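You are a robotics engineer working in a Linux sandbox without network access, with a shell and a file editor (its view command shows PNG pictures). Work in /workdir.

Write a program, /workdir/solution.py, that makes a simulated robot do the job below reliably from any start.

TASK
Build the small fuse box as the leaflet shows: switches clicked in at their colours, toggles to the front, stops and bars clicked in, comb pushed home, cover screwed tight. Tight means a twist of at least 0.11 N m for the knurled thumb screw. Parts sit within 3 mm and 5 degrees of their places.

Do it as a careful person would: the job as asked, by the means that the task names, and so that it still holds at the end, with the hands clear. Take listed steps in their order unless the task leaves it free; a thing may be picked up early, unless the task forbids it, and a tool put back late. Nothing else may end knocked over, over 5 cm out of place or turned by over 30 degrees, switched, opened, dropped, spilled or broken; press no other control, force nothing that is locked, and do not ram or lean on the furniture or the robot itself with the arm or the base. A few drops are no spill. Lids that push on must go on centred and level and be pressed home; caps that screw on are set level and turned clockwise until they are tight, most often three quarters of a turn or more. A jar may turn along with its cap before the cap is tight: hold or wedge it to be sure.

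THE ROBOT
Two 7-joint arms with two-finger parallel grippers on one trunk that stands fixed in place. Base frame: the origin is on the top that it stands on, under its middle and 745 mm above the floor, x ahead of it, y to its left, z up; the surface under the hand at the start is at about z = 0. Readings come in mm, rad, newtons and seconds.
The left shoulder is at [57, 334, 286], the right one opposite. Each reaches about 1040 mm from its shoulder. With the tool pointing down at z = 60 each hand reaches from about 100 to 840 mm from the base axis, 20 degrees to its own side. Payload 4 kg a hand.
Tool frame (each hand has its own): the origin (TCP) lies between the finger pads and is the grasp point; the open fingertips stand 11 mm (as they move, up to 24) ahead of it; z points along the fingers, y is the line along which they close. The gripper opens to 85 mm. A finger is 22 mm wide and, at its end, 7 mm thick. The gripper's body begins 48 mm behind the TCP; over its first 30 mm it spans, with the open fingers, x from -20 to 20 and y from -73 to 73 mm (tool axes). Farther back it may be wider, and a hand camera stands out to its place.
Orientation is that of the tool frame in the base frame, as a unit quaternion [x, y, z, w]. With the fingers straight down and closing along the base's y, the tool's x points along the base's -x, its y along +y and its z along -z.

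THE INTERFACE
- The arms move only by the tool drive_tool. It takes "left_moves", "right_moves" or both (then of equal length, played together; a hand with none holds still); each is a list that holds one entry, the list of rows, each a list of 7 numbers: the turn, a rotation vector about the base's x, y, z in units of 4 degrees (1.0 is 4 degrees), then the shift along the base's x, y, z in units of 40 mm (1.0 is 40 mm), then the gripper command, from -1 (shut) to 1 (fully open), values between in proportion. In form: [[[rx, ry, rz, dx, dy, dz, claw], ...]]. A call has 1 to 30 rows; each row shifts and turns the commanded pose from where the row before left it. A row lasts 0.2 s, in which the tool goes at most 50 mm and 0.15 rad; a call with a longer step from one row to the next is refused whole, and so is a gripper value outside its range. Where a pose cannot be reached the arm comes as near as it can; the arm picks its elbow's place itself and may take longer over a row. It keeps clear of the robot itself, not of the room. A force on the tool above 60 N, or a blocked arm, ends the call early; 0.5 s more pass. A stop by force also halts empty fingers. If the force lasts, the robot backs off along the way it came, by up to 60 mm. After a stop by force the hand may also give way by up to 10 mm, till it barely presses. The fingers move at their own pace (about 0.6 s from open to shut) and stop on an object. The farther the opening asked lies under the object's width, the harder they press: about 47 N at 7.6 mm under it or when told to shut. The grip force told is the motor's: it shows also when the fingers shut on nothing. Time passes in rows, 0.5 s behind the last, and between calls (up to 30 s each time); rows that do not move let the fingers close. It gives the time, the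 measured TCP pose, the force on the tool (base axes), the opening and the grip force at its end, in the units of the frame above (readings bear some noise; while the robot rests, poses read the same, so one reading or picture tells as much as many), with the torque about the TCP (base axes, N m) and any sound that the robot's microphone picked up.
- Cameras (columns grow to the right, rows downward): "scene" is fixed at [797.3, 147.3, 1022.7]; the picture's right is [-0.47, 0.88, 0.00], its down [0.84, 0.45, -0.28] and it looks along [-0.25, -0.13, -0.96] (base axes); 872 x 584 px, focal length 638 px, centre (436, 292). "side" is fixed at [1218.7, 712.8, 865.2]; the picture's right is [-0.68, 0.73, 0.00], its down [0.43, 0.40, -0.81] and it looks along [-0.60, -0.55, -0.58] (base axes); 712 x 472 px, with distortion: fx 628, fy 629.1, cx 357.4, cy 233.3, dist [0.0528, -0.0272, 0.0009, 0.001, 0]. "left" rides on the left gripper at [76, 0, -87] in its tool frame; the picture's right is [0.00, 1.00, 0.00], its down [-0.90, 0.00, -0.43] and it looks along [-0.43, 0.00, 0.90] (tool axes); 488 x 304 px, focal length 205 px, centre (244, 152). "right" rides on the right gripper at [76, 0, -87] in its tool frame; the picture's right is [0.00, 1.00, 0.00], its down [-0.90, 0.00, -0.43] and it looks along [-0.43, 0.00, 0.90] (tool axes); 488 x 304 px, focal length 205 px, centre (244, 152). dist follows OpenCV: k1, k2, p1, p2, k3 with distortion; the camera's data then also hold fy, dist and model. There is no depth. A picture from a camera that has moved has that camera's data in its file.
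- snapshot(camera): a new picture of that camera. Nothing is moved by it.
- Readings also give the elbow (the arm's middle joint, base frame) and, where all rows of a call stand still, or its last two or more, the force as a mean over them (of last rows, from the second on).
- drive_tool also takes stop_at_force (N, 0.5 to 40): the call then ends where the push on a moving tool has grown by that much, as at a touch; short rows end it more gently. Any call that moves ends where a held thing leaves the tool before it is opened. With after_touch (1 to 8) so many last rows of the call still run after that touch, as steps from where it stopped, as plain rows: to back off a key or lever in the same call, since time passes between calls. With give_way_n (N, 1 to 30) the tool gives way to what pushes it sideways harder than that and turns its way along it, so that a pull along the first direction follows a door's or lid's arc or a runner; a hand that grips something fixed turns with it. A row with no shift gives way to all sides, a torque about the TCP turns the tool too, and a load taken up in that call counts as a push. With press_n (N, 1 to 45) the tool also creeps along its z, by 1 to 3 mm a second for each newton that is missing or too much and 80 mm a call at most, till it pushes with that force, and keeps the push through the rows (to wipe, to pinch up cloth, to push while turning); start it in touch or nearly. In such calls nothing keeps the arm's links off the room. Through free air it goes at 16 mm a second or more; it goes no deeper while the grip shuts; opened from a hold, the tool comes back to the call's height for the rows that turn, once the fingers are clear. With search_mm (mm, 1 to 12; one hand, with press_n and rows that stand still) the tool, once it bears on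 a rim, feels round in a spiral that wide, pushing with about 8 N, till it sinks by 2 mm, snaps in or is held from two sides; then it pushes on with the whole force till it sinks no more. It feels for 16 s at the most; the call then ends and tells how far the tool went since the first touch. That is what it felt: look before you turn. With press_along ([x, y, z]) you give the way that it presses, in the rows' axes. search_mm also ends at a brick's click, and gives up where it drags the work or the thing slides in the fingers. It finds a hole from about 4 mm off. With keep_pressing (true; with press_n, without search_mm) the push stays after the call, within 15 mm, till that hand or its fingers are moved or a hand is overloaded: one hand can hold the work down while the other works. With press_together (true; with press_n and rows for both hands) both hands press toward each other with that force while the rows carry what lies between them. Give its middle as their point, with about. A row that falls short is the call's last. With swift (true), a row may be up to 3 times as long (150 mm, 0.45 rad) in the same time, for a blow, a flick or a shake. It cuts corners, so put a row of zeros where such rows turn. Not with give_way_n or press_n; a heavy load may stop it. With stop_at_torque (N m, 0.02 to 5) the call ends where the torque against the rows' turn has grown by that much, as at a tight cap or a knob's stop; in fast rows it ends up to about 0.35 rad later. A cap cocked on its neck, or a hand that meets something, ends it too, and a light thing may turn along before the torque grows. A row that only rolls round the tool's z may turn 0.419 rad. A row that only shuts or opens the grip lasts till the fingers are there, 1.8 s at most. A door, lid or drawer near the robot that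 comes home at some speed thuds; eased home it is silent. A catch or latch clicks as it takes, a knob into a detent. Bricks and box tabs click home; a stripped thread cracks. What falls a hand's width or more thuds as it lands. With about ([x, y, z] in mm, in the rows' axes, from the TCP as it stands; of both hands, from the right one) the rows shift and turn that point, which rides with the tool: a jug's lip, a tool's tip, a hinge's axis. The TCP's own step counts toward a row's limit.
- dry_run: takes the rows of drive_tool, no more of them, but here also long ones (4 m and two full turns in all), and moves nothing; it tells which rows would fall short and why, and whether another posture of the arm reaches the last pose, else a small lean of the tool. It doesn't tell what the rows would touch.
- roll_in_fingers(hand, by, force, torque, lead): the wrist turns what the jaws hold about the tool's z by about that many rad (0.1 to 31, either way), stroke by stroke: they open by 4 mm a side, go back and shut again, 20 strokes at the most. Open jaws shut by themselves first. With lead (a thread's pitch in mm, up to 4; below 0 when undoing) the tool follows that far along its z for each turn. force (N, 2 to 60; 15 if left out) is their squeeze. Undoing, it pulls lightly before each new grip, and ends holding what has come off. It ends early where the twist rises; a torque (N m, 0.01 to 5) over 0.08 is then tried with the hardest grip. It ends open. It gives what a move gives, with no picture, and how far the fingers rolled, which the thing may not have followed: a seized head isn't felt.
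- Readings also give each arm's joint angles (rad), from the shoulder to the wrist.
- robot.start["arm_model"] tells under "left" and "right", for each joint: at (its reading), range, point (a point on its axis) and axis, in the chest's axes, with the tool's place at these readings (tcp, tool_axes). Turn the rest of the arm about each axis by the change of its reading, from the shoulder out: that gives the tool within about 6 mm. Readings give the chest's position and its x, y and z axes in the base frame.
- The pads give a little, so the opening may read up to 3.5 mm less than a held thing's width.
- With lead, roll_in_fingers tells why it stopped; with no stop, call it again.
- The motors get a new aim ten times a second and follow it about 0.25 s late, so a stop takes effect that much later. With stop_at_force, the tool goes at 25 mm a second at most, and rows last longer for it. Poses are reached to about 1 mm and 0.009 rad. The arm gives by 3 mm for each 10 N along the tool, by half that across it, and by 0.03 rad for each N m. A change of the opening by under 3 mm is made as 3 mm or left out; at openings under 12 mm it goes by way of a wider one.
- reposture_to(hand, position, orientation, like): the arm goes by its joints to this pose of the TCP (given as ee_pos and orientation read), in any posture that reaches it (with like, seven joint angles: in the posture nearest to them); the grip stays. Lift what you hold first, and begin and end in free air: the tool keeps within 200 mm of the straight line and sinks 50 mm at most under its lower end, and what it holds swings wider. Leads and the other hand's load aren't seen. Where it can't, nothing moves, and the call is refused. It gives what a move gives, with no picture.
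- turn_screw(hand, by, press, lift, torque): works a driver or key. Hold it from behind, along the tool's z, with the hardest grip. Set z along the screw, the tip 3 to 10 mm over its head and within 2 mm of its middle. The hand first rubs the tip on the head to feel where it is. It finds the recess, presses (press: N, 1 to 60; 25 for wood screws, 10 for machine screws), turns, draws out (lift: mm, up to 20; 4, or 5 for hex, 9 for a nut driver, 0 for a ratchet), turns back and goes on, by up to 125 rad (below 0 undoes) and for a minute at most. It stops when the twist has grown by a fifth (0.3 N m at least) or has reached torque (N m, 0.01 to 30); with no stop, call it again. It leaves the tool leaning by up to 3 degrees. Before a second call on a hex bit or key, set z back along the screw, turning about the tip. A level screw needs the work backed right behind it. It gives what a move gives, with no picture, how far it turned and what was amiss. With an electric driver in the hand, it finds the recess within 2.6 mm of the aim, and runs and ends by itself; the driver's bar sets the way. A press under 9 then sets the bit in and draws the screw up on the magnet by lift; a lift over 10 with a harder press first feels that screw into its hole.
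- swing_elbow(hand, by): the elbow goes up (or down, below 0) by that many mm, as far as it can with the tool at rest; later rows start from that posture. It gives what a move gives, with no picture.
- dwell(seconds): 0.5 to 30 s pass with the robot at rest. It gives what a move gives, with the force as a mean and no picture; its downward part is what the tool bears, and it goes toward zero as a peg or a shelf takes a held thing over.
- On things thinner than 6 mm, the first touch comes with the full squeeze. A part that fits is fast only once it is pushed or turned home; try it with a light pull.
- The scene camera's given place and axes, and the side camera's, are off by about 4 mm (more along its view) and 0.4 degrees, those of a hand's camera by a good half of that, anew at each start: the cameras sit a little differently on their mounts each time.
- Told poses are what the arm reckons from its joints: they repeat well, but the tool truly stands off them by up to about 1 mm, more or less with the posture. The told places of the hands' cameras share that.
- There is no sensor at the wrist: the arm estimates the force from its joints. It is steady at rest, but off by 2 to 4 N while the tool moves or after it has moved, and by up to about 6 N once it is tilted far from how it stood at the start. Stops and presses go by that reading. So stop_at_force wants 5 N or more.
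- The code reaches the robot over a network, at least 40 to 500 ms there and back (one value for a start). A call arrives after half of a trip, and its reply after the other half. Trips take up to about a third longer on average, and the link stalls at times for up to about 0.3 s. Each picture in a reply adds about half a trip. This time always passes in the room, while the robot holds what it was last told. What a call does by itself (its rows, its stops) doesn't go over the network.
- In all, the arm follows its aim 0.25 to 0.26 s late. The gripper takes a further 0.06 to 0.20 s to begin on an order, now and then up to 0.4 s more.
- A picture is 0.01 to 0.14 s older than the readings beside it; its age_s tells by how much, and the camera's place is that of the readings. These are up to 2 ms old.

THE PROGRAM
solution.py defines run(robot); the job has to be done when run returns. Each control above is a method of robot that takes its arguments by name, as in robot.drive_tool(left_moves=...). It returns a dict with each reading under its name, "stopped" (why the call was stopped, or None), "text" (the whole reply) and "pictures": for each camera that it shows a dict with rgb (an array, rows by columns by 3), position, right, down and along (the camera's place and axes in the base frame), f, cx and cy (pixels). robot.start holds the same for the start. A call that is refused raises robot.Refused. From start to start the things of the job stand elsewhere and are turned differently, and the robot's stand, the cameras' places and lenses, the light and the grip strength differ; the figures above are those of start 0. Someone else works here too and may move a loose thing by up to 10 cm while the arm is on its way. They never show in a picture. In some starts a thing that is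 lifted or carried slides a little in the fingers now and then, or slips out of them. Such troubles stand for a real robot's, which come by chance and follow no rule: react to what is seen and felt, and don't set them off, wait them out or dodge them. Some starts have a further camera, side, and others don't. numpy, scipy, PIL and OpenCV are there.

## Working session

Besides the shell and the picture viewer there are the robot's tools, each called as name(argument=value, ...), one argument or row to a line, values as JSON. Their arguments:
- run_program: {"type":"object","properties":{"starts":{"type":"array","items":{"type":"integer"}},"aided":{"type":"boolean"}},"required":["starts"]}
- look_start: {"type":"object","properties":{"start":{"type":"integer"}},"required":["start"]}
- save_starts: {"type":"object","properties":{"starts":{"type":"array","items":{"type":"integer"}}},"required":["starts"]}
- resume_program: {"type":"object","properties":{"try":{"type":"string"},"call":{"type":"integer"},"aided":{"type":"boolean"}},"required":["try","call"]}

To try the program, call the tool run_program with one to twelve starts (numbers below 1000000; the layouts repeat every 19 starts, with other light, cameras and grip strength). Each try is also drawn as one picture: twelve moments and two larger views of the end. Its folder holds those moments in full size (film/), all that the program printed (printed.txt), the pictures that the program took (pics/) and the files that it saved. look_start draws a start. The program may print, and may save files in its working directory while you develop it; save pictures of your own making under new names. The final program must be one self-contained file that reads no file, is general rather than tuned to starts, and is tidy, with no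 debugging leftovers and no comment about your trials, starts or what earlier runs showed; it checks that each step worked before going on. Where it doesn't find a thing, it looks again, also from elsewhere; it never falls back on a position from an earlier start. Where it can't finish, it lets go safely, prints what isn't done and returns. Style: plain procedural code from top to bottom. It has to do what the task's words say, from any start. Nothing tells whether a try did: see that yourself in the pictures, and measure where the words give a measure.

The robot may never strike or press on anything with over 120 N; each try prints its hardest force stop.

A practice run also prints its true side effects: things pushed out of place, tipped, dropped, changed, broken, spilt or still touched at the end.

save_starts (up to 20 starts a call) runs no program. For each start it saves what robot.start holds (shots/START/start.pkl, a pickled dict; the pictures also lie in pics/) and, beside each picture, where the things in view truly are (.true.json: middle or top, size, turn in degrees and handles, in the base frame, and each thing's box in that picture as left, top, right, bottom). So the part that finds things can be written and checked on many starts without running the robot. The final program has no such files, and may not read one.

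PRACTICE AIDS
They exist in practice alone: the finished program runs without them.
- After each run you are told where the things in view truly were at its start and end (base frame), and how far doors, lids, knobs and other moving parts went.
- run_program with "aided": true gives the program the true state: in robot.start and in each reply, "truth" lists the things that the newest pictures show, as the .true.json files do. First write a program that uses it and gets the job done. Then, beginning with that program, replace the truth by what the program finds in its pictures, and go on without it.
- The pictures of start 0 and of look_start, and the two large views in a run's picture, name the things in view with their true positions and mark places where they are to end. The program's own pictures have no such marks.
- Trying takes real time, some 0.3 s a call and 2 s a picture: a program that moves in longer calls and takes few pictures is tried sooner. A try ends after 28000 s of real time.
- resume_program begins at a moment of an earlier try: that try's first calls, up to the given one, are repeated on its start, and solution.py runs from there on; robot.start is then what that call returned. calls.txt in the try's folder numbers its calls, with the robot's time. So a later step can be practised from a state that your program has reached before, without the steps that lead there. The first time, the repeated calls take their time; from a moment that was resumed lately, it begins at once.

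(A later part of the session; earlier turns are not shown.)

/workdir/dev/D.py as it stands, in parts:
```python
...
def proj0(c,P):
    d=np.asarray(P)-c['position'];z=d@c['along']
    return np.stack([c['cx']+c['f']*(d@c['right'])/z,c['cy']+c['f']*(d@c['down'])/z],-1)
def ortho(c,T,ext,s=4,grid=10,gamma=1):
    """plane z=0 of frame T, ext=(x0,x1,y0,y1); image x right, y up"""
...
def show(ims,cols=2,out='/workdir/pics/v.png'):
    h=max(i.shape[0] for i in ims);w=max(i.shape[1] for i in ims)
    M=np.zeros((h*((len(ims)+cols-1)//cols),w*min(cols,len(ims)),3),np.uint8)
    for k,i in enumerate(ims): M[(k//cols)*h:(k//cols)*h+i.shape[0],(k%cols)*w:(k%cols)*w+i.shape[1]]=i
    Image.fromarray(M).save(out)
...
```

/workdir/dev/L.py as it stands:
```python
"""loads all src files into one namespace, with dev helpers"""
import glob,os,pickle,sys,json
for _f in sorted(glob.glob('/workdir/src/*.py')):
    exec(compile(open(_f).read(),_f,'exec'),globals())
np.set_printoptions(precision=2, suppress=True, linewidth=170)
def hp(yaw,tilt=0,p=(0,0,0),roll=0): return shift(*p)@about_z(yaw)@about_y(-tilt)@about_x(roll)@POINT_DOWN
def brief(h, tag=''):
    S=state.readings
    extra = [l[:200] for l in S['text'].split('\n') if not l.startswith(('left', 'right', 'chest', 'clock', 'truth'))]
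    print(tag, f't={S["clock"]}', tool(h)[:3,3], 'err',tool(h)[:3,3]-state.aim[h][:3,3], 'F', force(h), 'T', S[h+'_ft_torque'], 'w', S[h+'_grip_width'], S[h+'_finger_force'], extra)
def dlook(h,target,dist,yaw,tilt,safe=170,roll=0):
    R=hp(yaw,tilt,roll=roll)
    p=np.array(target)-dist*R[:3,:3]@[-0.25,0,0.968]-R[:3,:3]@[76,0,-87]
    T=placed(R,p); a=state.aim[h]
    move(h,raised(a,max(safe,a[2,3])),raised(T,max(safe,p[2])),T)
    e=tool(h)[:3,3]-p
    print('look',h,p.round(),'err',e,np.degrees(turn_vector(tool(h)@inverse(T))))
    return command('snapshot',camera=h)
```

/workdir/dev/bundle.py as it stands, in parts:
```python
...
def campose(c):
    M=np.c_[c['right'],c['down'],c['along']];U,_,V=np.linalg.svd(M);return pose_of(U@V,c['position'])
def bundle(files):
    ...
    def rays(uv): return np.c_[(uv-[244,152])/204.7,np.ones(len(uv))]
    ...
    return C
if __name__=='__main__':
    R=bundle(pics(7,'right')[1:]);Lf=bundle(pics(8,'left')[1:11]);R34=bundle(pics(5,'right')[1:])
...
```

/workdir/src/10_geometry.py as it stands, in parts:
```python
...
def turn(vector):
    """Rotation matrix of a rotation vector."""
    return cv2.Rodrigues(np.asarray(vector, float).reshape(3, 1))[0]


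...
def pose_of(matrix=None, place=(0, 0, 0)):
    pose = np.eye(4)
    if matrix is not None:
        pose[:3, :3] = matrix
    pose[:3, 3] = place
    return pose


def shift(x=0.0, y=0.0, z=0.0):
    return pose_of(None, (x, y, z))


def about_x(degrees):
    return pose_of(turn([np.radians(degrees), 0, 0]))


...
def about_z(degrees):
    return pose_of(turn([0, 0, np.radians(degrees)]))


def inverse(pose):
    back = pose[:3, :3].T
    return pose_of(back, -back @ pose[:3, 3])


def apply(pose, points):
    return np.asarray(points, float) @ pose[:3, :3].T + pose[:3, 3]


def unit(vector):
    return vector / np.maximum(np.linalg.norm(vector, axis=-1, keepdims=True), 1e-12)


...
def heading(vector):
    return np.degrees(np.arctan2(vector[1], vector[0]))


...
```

```bash
cd /workdir && cat > /tmp/a.py <<'E'
import sys;sys.path.insert(0,'/workdir/dev')
from D import *
R,Lf,R34=pickle.load(open('/workdir/dev/cal.pkl','rb'))
B=shift(443,-60,11)@about_z(90)
def sweep(cs,T,ext,zs,name):
    sc=[]
    for z in zs:
        I=[ortho(c,T@shift(0,0,z),ext,2,1000).astype(float).mean(2)[6:,12:] for c in cs]
        I=[cv2.GaussianBlur(i,(0,0),1)-cv2.GaussianBlur(i,(0,0),4) for i in I];I=[(i/np.linalg.norm(i)).ravel() for i in I]
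        sc.append(np.linalg.norm(np.mean(I,0))**2)
    print(name,zs[np.argmax(sc)],round(max(sc),2))
zs=np.arange(10,75,0.5)
sweep([R34[i] for i in (0,1,5,6)],B,(-60,60,45,62),zs,'marks34')
sweep([R[i] for i in (0,2,3)],B,(-50,50,45,62),zs,'marks')
sweep([R34[i] for i in (0,1,3,5,6)],B,(-50,50,-8,14),zs,'rail34')
sweep([R[i] for i in (0,2,3)],B,(-50,50,-8,14),zs,'rail')
C=shift(407,-350,9)@about_z(90)
sweep([R[i] for i in (9,10)],C,(-120,-70,-90,-40),zs,'cover')
S=shift(467,175,9)@about_z(90)
sweep([Lf[i] for i in (0,1,4)],S,(-22,20,-2,24),np.arange(40,80,.5),'nose')
sweep([Lf[i] for i in (1,4,5)],S,(-22,20,-42,-22),np.arange(30,60,.5),'shoulder')
show([ortho(R[0],B@shift(0,0,26),(-140,140,-110,110),3.2),ortho(R[9],C@shift(0,0,50),(-140,140,-110,110),3.2),
 ortho(R[2],B@shift(-41,0,0)@about_z(-90)@about_x(90),(-10,110,0,90),7),ortho(Lf[3],shift(350,324,9)@about_z(180)@about_x(90),(-60,60,-10,80),7)],2)
E
python3 /tmp/a.py
```

```text
marks34 22.5 0.93
marks 23.5 0.94
rail34 30.0 0.87
rail 30.5 0.64
cover 52.0 0.96
nose 68.5 0.89
shoulder 45.0 0.8
```

View /workdir/pics/v.png

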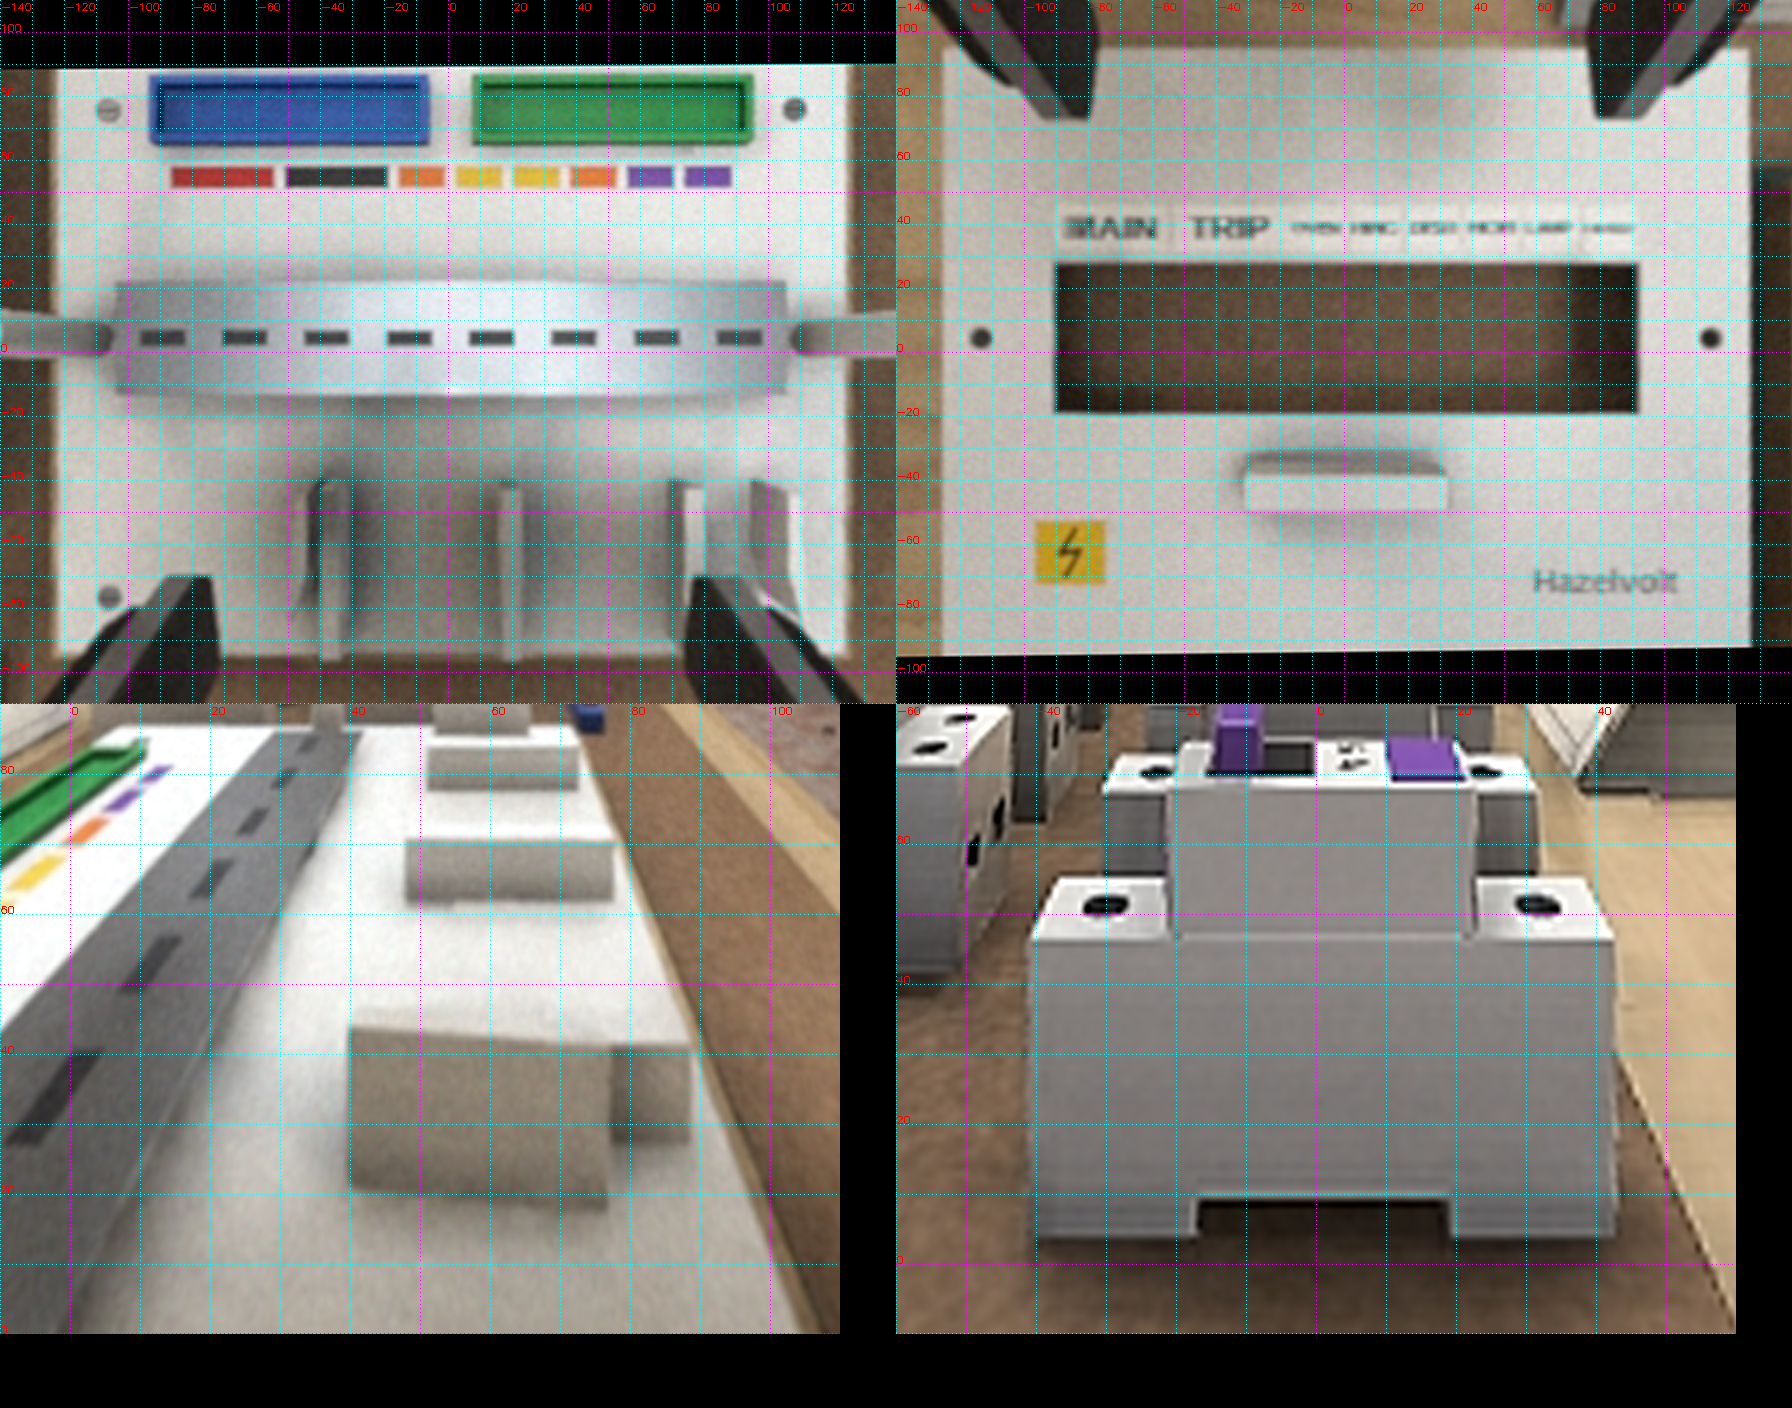

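```bash
cd /workdir && cat > src/30_shapes.py <<'E'
# ---------------------------------------------------------------- shapes made of blocks

def block(colour, x, y, z, frame=None, is_round=False):
    """A box between the given bounds, or the upright cylinder that fills them."""
    bounds = np.array([x, y, z], float)
    pose = shift(*bounds.mean(axis=1))
    return (pose if frame is None else frame @ pose), np.abs(bounds[:, 1] - bounds[:, 0]) / 2, is_round, colour


def disc(colour, x, y, radius, z, frame=None):
    return block(colour, (x - radius, x + radius), (y - radius, y + radius), z, frame, True)


def span(middle, width):
    return middle - width / 2, middle + width / 2


def shape_of(blocks):
    poses, halves, rounds, colours = zip(*blocks)
    return SimpleNamespace(poses=np.array(poses), halves=np.array(halves), rounds=np.array(rounds),
                           colours=np.array([COLOURS.index(colour) for colour in colours]))


def joined(items):
    """One shape in the base frame from (shape, pose) pairs."""
    return SimpleNamespace(poses=np.concatenate([pose @ shape.poses for shape, pose in items]),
                           halves=np.concatenate([shape.halves for shape, _ in items]),
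                           rounds=np.concatenate([shape.rounds for shape, _ in items]),
                           colours=np.concatenate([shape.colours for shape, _ in items]))


def cast(shape, eye, rays):
    """Distance, block number (-1 for none) and surface normal of what each unit ray hits first."""
    offsets = shape.poses[:, :3, 3] - eye
    aside = (offsets ** 2).sum(axis=1)[:, None] - (offsets @ rays.T) ** 2
    blocks, numbers = np.nonzero(aside < (shape.halves ** 2).sum(axis=1)[:, None])
    axes, halves, rounds = shape.poses[blocks, :3, :3], shape.halves[blocks], shape.rounds[blocks]
    start = np.einsum("bi,bij->bj", -offsets, shape.poses[:, :3, :3])[blocks]
    way = np.einsum("pi,pij->pj", rays[numbers], axes) + 1e-12
    enter = (-np.sign(way) * halves - start) / way
    leave = (np.sign(way) * halves - start) / way
    flat = (way[:, :2] ** 2).sum(axis=1)
    nearest = -(start[:, :2] * way[:, :2]).sum(axis=1) / flat
    chord = nearest ** 2 - ((start[:, :2] ** 2).sum(axis=1) - halves[:, 0] ** 2) / flat
    chord = np.sign(chord) * np.sqrt(np.abs(chord))
    enter[rounds, :2], leave[rounds, :2] = (nearest - chord)[rounds, None], (nearest + chord)[rounds, None]
    depth = enter.max(axis=1)
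    hits = np.flatnonzero((depth < leave.min(axis=1)) & (depth > 0))
    hits = hits[np.argsort(-depth[hits])]
    side = enter[hits].argmax(axis=1)
    facing = -np.eye(3)[side] * np.sign(way[hits])
    curved = rounds[hits] & (side < 2)
    facing[curved] = unit((start[hits] + way[hits] * depth[hits, None])[curved] * [1, 1, 0])
    distance, found, normals = np.full(len(rays), 1e6), np.full(len(rays), -1), np.zeros((len(rays), 3))
    distance[numbers[hits]], found[numbers[hits]] = depth[hits], blocks[hits]
    normals[numbers[hits]] = np.einsum("pij,pj->pi", axes[hits], facing)
    return distance, found, normals


def spread(length, spacing):
    """Evenly spread places between -1 and 1 on a stretch of this length."""
    count = max(1, int(round(length / spacing)))
    return (np.arange(count) + 0.5) * 2 / count - 1


def edge_points(shape, eye, spacing):
    """Points on all edges and outlines of the blocks, seen or not: places, directions, block numbers."""
    places, directions, numbers = [], [], []
    for number, (pose, half, is_round) in enumerate(zip(shape.poses, shape.halves, shape.rounds)):
        lines, points, tangents = [], [], []
        if is_round:
            angles = np.pi * spread(max(2 * np.pi * half[0], 8 * spacing), spacing)
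            ring = np.c_[np.cos(angles), np.sin(angles), 0 * angles]
            for level in (1, -1) if half[2] > 0.5 else (1,):
                points.append((ring + [0, 0, level]) * half)
                tangents.append(np.cross([0, 0, 1], ring))
            seen_from = apply(inverse(pose), eye)
            aside = np.arccos(min(1, half[0] / np.hypot(*seen_from[:2])))
            for angle in np.radians(heading(seen_from)) + np.array([aside, -aside]):
                lines.append((2, np.array([np.cos(angle), np.sin(angle), 0])))
        else:
            signs = [(1, -1) if size > 0.5 else (1,) for size in half]
            lines = [(axis, np.roll([0, a, b], axis)) for axis in range(3)
                     for a in signs[(axis + 1) % 3] for b in signs[(axis + 2) % 3]]
        for axis, corner in lines:
            if half[axis] > 0.4 * spacing:
                along = spread(2 * half[axis], spacing)[:, None] * np.eye(3)[axis]
                points.append((corner + along) * half)
                tangents.append(0 * along + np.eye(3)[axis])
        if points:
            places.append(apply(pose, np.concatenate(points)))
            directions.append(np.concatenate(tangents) @ pose[:3, :3].T)
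            numbers.append(np.full(len(places[-1]), number))
    return np.concatenate(places), np.concatenate(directions), np.concatenate(numbers)


E
cat > src/05_colours.py <<'E'
COLOURS = ["white", "grey", "dark", "red", "orange", "yellow", "purple", "blue", "green", "brass", "copper", "steel", "wood", "slate"]

E
cat > dev/dims.py <<'E'
from D import *
from scipy.optimize import least_squares
from bundle import campose
def m_switch(d,w,col):
    h=w/2-d['gap']
    b=[block('grey',(-h,h),(-42.5,42.5),(d['notch'],d['sh'])),block('grey',(-h,h),(-42.5,-d['nw']),(0,d['notch']+1)),block('grey',(-h,h),(d['nw'],42.5),(0,d['notch']+1)),
       block('grey',(-h,h),(-d['nose'],d['nose']),(d['sh']-1,d['top'])),
       block(col,(-h+d['pin'],h-d['pin']),(d['p0'],d['p1']),(d['top']-.2,d['top']+.2)),
       block('dark',(-h+d['sin'],h-d['sin']),(d['s0'],d['s1']),(d['top']-.2,d['top']+.2)),
       block(col,(-h+d['tin'],h-d['tin']),(d['t0'],d['t1']),(d['top'],d['ttop'])),
       block(col,(-h+d['pin'],h-d['pin']),(-d['nose']+.2,-d['nose']-.2),(d['f0'],d['f1']),)]
    for x in ([0] if w<20 else [-9,9]):
        for s in (1,-1):
            b.append(disc('dark',x,s*d['sy'],d['sr'],(d['sh']-.1,d['sh']+.1)))
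            b.append(block('dark',span(x,d['hw']),(s*42.4,s*42.6),(d['h0'],d['h1'])))
    return b
def m_bar(d,col): return [block(col,(-40,40),(-7,7),(0,d['bh'])),block('brass',span(0,d['bl']),span(0,d['bw']),(d['bh']-1,d['bt']))]
def m_stop(d): return [block('slate',span(0,d['ew']),(-24,24),(d['en'],d['et'])),block('slate',span(0,d['ew']),(-24,-d['enw']),(0,d['en']+1)),block('slate',span(0,d['ew']),(d['enw'],24),(0,d['en']+1))]
def m_comb(d): return [block('slate',span(0,d['cl']),(-11.5,d['cy']),(0,d['ch'])),block('copper',span(0,d['sl']),(d['sy0'],d['sy1']),(d['ch']-.2,d['ch']+.2))]+[block('copper',span(d['tx']+18*k,d['tw']),(d['cy']-1,d['ty']),(d['tz0'],d['tz1'])) for k in range(-3,4)]
def m_screw(d): return [disc('dark',0,0,d['hr'],(d['hz'],26)),disc('dark',0,0,d['kr'],(0,d['hz']+1))]
def m_holder(d): return [block('wood',span(0,d['ow']),span(0,d['ow']),(0,d['oh'])),disc('dark',0,0,d['or'],(d['oh']-.1,d['oh']+.1))]
def m_cover(d):
    t=d['vt'];wy=d['vy']
    return [block('white',(-125,125),(-95,wy-d['wh']),(0,t)),block('white',(-125,125),(wy+d['wh'],95),(0,t)),block('white',(-125,-d['ww']),(-95,95),(0,t)),block('white',(d['ww'],125),(-95,95),(0,t)),
      block('dark',span(0,2*d['ww']+2),span(wy,2*d['wh']+2),(t-4,t-d['vth'])),block('white',span(d['gx'],d['gl']),(d['g0'],d['g1']),(t-1,d['gt'])),block('yellow',(d['y0'],d['y1']),(d['y2'],d['y3']),(t-.1,t+.1)),
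      disc('dark',-d['vx'],d['vhy'],d['vr'],(t-.1,t+.1)),disc('dark',d['vx'],d['vhy'],d['vr'],(t-.1,t+.1))]
def m_base(d):
    p=d['pz'];ry=d['ry']
    b=[block('wood',(-130,130),(-99,99),(0,d['bz'])),block('white',span(0,d['pw']),(d['py0'],d['py1']),(d['bz']-1,p)),block('steel',span(0,d['rl']),span(ry,d['rw']),(d['rz']-1.2,d['rz']))]
    x=-90
    for c,w in zip(['red','dark','orange','yellow','yellow','orange','purple','purple'],[36,36]+[18]*6):
        b.append(block(c,span((x+w/2)*d['pitch']/18+d['mx'],w-d['mg']),(d['m0'],d['m1']),(p-.1,p+.1)));x+=w
    for k in range(8): b.append(block('dark',span((k-3.5)*d['slp'],d['sll']),span(ry,d['slw']),(d['rz']-.1,d['rz']+.1)))
    for c,s in (('blue',-1),('green',1)):
        X=s*d['qx'];Y=d['qy'];L=d['ql']/2;W=d['qw']/2;l=d['qli']/2;w=d['qwi']/2;z=(p,d['qz'])
        b+=[block(c,(X-L,X+L),(Y-W,Y-w),z),block(c,(X-L,X+L),(Y+w,Y+W),z),block(c,(X-L,X-l),(Y-W,Y+W),z),block(c,(X+l,X+L),(Y-W,Y+W),z),block(c,(X-l,X+l),(Y-w,Y+w),(p-.1,p+.3))]
        b+=[disc('white',s*d['ox'],d['oy'],d['orr'],(p,d['oz'])),disc('brass',s*d['ox'],d['oy'],d['ori'],(d['oz']-.1,d['oz']+.1))]
        for yy in (d['scy0'],d['scy1']): b.append(disc('steel',s*d['scx'],yy,d['scr'],(p,p+.4)))
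        b.append(block('white',span(0,d['gdw']),(-d['gdl'],0),(p,d['gdz']),shift(d['gdx']+s*d['gds'],d['gdy'],0)@about_z(s*d['gda'])))
    for k in (-1,0,1): b.append(block('white',span(d['ribx']+k*d['ribp'],d['ribw']),(d['rib0'],d['rib1']),(p,d['ribz'])))
    return b
D0=dict(gap=.2,notch=5.5,sh=44,nw=18,nose=22.5,top=68,pin=1,p0=9,p1=21,sin=2,s0=-16,s1=-1,tin=2,t0=-16,t1=-9,ttop=75,f0=54,f1=66,sy=32,sr=3.5,hw=9,h0=18,h1=28,
 bh=12,bl=74,bw=8,bt=21,ew=8,en=5.5,et=34,enw=18,cl=132,cy=0,ch=14,sl=128,sy0=-5,sy1=-1,tx=0,tw=5,ty=11.5,tz0=6,tz1=8,hr=11,hz=12,kr=3,ow=26,oh=12,
 vt=52,vy=4.5,wh=23.2,ww=91,vth=2.5,gx=0,gl=60,g0=-46,g1=-35,gt=68,y0=-96,y1=-75,y2=-72,y3=-53,vx=113,vhy=4.5,vr=3,
 pz=23,ry=4.5,bz=20,pw=246,py0=-93,py1=93,rl=208,rw=35,rz=30.5,pitch=18,mx=0,mg=3.5,m0=52,m1=58,slp=25.5,sll=14,slw=4.5,qx=50,qy=75,ql=87,qw=21,qli=81,qwi=15,qz=29,ox=113,oy=4.5,orr=5.5,oz=69,ori=3.2,scx=108,scy0=76,scy1=-76,scr=4,
 gdw=3,gdl=37,gdz=46,gdx=27,gds=69,gdy=-40,gda=5,ribx=18,ribp=53,ribw=6,rib0=-88,rib1=-40,ribz=41);D0['or']=3
def world(d):
    o=lambda n,x,y,z,a:shift(x+d.get(n+'_x',0),y+d.get(n+'_y',0),z)@about_z(a)
    W=[(m_base(d),o('B',443,-60,11,90)),(m_cover(d),o('C',407,-350,9,90)),(m_comb(d),o('K',554.5,-395,9,90)),(m_screw(d),o('S',560,-245,10,0)),(m_holder(d),o('H',560,-285,9,0)),(m_holder(d),o('S',560,-245,9,0)),
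     (m_switch(d,36,'red'),o('a',467,175,9,90)),(m_switch(d,36,'dark'),o('a',467,243,9,90)),(m_switch(d,18,'yellow'),o('a',467,115,9,90))]
    W+=[(m_switch(d,18,c),o('b',350,115+50*k,9,90)) for k,c in enumerate(['orange','yellow','purple','orange','purple'])]
    W+=[(m_stop(d),o('e',446,315,9,0)),(m_stop(d),o('f',488,315,9,0)),(m_bar(d,'blue'),o('n',555,155,9,90)),(m_bar(d,'green'),o('g',546,280,16,93+d.get('g_a',0))@about_x(90)@shift(0,0,-11))]
    return joined([(shape_of(b),p) for b,p in W])
def seen(W,c,sp=3):
    eye=c['position'];P,T,N=edge_points(W,eye,sp)
    ok=(P-eye)@c['along']>40;P,T,N=P[ok],T[ok],N[ok]
    uv=proj0(c,P);ok=(uv[:,0]>8)&(uv[:,0]<480)&(uv[:,1]>8)&((uv[:,1]<176)|((abs(uv[:,0]-244)<66)&(uv[:,1]<265)))&(np.linalg.norm(P-eye,axis=1)<290)
    P,T,N,uv=P[ok],T[ok],N[ok],uv[ok]
    if not len(P): return None
    t=unit(proj0(c,P+T*.1)-uv);n=np.c_[-t[:,1],t[:,0]]
    ray=lambda q:unit(c['along']+np.outer((q[:,0]-c['cx'])/c['f'],c['right'])+np.outer((q[:,1]-c['cy'])/c['f'],c['down']))
    dist=np.linalg.norm(P-eye,axis=1)
    A=cast(W,eye,ray(uv+.05*n));B=cast(W,eye,ray(uv-.05*n))
    ok=(abs(np.minimum(A[0],B[0])-dist)<.6)&((A[1]==N)|(B[1]==N))
    A=cast(W,eye,ray(uv+1.0*n));B=cast(W,eye,ray(uv-1.0*n))
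    ca=np.where(A[1]<0,-1,W.colours[A[1]]);cb=np.where(B[1]<0,-1,W.colours[B[1]])
    ok&=(ca!=cb)|((A[2]*B[2]).sum(1)<.5)
    return P[ok],N[ok],uv[ok],n[ok]
def measure(c,uv,n,reach):
    im=cv2.GaussianBlur(c['rgb'].astype(np.float32),(0,0),.6)
    s=np.arange(-reach-1,reach+1.01,.5);t=np.c_[n[:,1],-n[:,0]]
    pr=0
    for k in (-1,0,1):
        q=(uv[:,None]+s[:,None]*n[:,None]+k*t[:,None]-.5).astype(np.float32);pr=pr+cv2.remap(im,q[...,0],q[...,1],cv2.INTER_CUBIC)/3
    g=np.linalg.norm(pr[:,2:]-pr[:,:-2],axis=2);s=s[1:-1]
    pk=(g[:,1:-1]>=g[:,2:])&(g[:,1:-1]>g[:,:-2]);sc=pk*np.minimum(g[:,1:-1],30)*np.exp(-.5*(s[1:-1]/(reach*.7))**2)
    i=sc.argmax(1)+1;r=np.arange(len(g));a,b,e=g[r,i-1],g[r,i],g[r,i+1]
    return s[i]+.25*(a-e)/(a-2*b+e-1e-6),np.clip((b-4)/15,0,1)*(sc.max(1)>0)
def draw(c,W,s=3):
    im=cv2.resize(c['rgb'],None,fx=s,fy=s,interpolation=cv2.INTER_CUBIC);r=seen(W,c,1.5)
    if r:
        for u,v in r[2]: im[int(v*s),int(u*s)]=(0,255,0);im[int(v*s),int(u*s)-1]=(255,0,255)
    return im
if __name__=='__main__':
    sets=pickle.load(open('/workdir/dev/cal.pkl','rb'));sets=[sets[0],sets[1][:8],sets[2]]
    d=dict(D0);d.update({k+a:0 for k in 'BCKSHabefng' for a in('_x','_y')});d['g_a']=0
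    keys=list(d);x0=np.array([d[k] for k in keys],float);sig=np.array([(.4 if '_' in k and k[0]!='S' else 3) for k in keys])
    cams=[(k,c,campose(c)) for k,s in enumerate(sets) for c in s];nd=len(keys);n=nd+18+6*len(cams)
    x=np.r_[x0,np.zeros(n-nd)];prior=np.r_[sig,np.tile(np.repeat([2,.25],3),3),np.tile(np.repeat([.4,.08],3),len(cams))];m0=x.copy()
    def setcam(x,j):
        k,c,T=cams[j];v=x[nd+6*k:nd+6*k+6]+x[nd+18+6*j:nd+24+6*j];p=T@pose_of(turn(np.radians(v[3:])),v[:3]);c['right'],c['down'],c['along'],c['position']=p[:3].T.copy()
    for reach in (5,4,3,3,2.5,2,2,1.5,1.5):
        W=world(dict(zip(keys,x)));Ws=[world(dict(zip(keys,x[:nd]+.1*np.eye(nd)[i]))) for i in range(nd)]
        J=[];r=[];w=[]
        for j,(k,c,T) in enumerate(cams):
            setcam(x,j);sv=seen(W,c)
            if not sv or not len(sv[0]): continue
            P,N,uv,nn=sv;off,wt=measure(c,uv,nn,reach)
            loc=np.einsum('pi,pij->pj',P-W.poses[N,:3,3],W.poses[N,:3,:3])/W.halves[N];Jj=np.zeros((len(P),n))
            for i,V in enumerate(Ws): Jj[:,i]=((proj0(c,np.einsum('pij,pj->pi',V.poses[N,:3,:3],loc*V.halves[N])+V.poses[N,:3,3])-uv)*nn).sum(1)/.1
            for i in range(6):
                y=x.copy();y[nd+6*k+i]+=.01;setcam(y,j);Jj[:,nd+6*k+i]=Jj[:,nd+18+6*j+i]=((proj0(c,P)-uv)*nn).sum(1)/.01
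            setcam(x,j);J.append(Jj);r.append(off);w.append(wt)
        J=np.vstack(J);r=np.concatenate(r);w=np.concatenate(w);dx=np.zeros(n)
        for _ in range(5):
            ww=w/(1+((r-J@dx)/(reach*.25))**2)/1.0;H=J.T@(J*ww[:,None])+np.diag(prior**-2.);dx=np.linalg.solve(H,J.T@(ww*r)+(m0-x)/prior**2)
        x=x+dx;print(reach,len(r),np.median(abs(r[w>.5])))
    sd=np.sqrt(np.diag(np.linalg.inv(H)))
    print(' '.join(f'{k}={v:.1f}'+('?' if s>.5 else '') for k,v,s in zip(keys,x,sd)));print(x[nd:nd+18])
    for j in range(len(cams)): setcam(x,j)
    pickle.dump((dict(zip(keys,x)),sets),open('/workdir/dev/dims.pkl','wb'))
    W=world(dict(zip(keys,x)));show([draw(sets[a][b],W,2)[:420] for a,b in [(0,0),(0,2),(0,4),(0,7),(1,0),(1,2),(0,9),(2,7)]],2)
E
cd dev && time python3 dims.py
```

```text
5 31650 0.9078431874513626
4 30923 0.30585168302059174
3 30987 0.24850693345069885
3 30732 0.22688990831375122
2.5 30958 0.22378548979759216
2 30975 0.21501847356557846
2 30891 0.2102842777967453
1.5 31068 0.207907572388649
1.5 31139 0.20516585558652878
gap=0.3 notch=5.7 sh=43.4 nw=18.2 nose=22.4 top=65.5 pin=1.0 p0=10.2 p1=21.1 sin=2.0 s0=-16.9 s1=-0.9 tin=2.2 t0=-15.8 t1=-9.4 ttop=73.3 f0=48.4 f1=66.0? sy=33.1 sr=3.3 hw=8.9 h0=17.4 h1=23.5 bh=12.0 bl=73.7 bw=7.3 bt=21.2 ew=7.6 en=5.6 et=33.6 enw=18.3 cl=130.4 cy=-0.4 ch=13.0 sl=130.0? sy0=-4.3 sy1=-0.4 tx=-0.2 tw=4.3 ty=11.3 tz0=6.0? tz1=6.8 hr=10.4 hz=10.8? kr=3.0? ow=24.1 oh=11.7 vt=49.9 vy=4.9 wh=23.2 ww=90.3 vth=2.5? gx=-0.0 gl=58.0 g0=-44.0 g1=-34.0 gt=66.7 y0=-96.2 y1=-74.3 y2=-70.8 y3=-51.4 vx=112.9 vhy=5.3 vr=3.0 pz=21.7 ry=4.7 bz=16.2 pw=250.6 py0=-95.7 py1=95.2 rl=204.7 rw=34.8 rz=29.0 pitch=18.1 mx=0.0 mg=3.4 m0=52.7 m1=59.1 slp=25.1 sll=13.7 slw=4.6 qx=50.1 qy=76.0 ql=87.0 qw=20.6 qli=81.9 qwi=15.2 qz=26.2 ox=113.6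 oy=4.7 orr=5.9 oz=69.1 ori=3.4 scx=108.4 scy0=77.0 scy1=-77.5 scr=3.7 gdw=3.4 gdl=35.4 gdz=44.3 gdx=27.2 gds=68.6 gdy=-39.8 gda=4.7 ribx=18.1 ribp=53.2 ribw=5.7 rib0=-89.2 rib1=-39.7 ribz=37.1 or=2.7 B_x=-0.5 B_y=-0.4 C_x=0.1 C_y=-0.7 K_x=-0.1 K_y=0.1 S_x=-0.0 S_y=-3.7 H_x=-0.0 H_y=-0.1 a_x=-0.1 a_y=0.1 b_x=-0.3 b_y=0.1 e_x=-0.2 e_y=0.2 f_x=-0.1 f_y=0.2 n_x=-0.2 n_y=0.1 g_x=0.4 g_y=0.4 g_a=0.0
[ 1.12 -1.08  1.35 -0.17 -0.12 -0.06 -0.2  -1.56  0.03  0.    0.1   0.01 -0.41  0.3  -3.28  0.03  0.11 -0.03]
real	0m34.177s
user	0m55.640s
sys	0m1.847s
```

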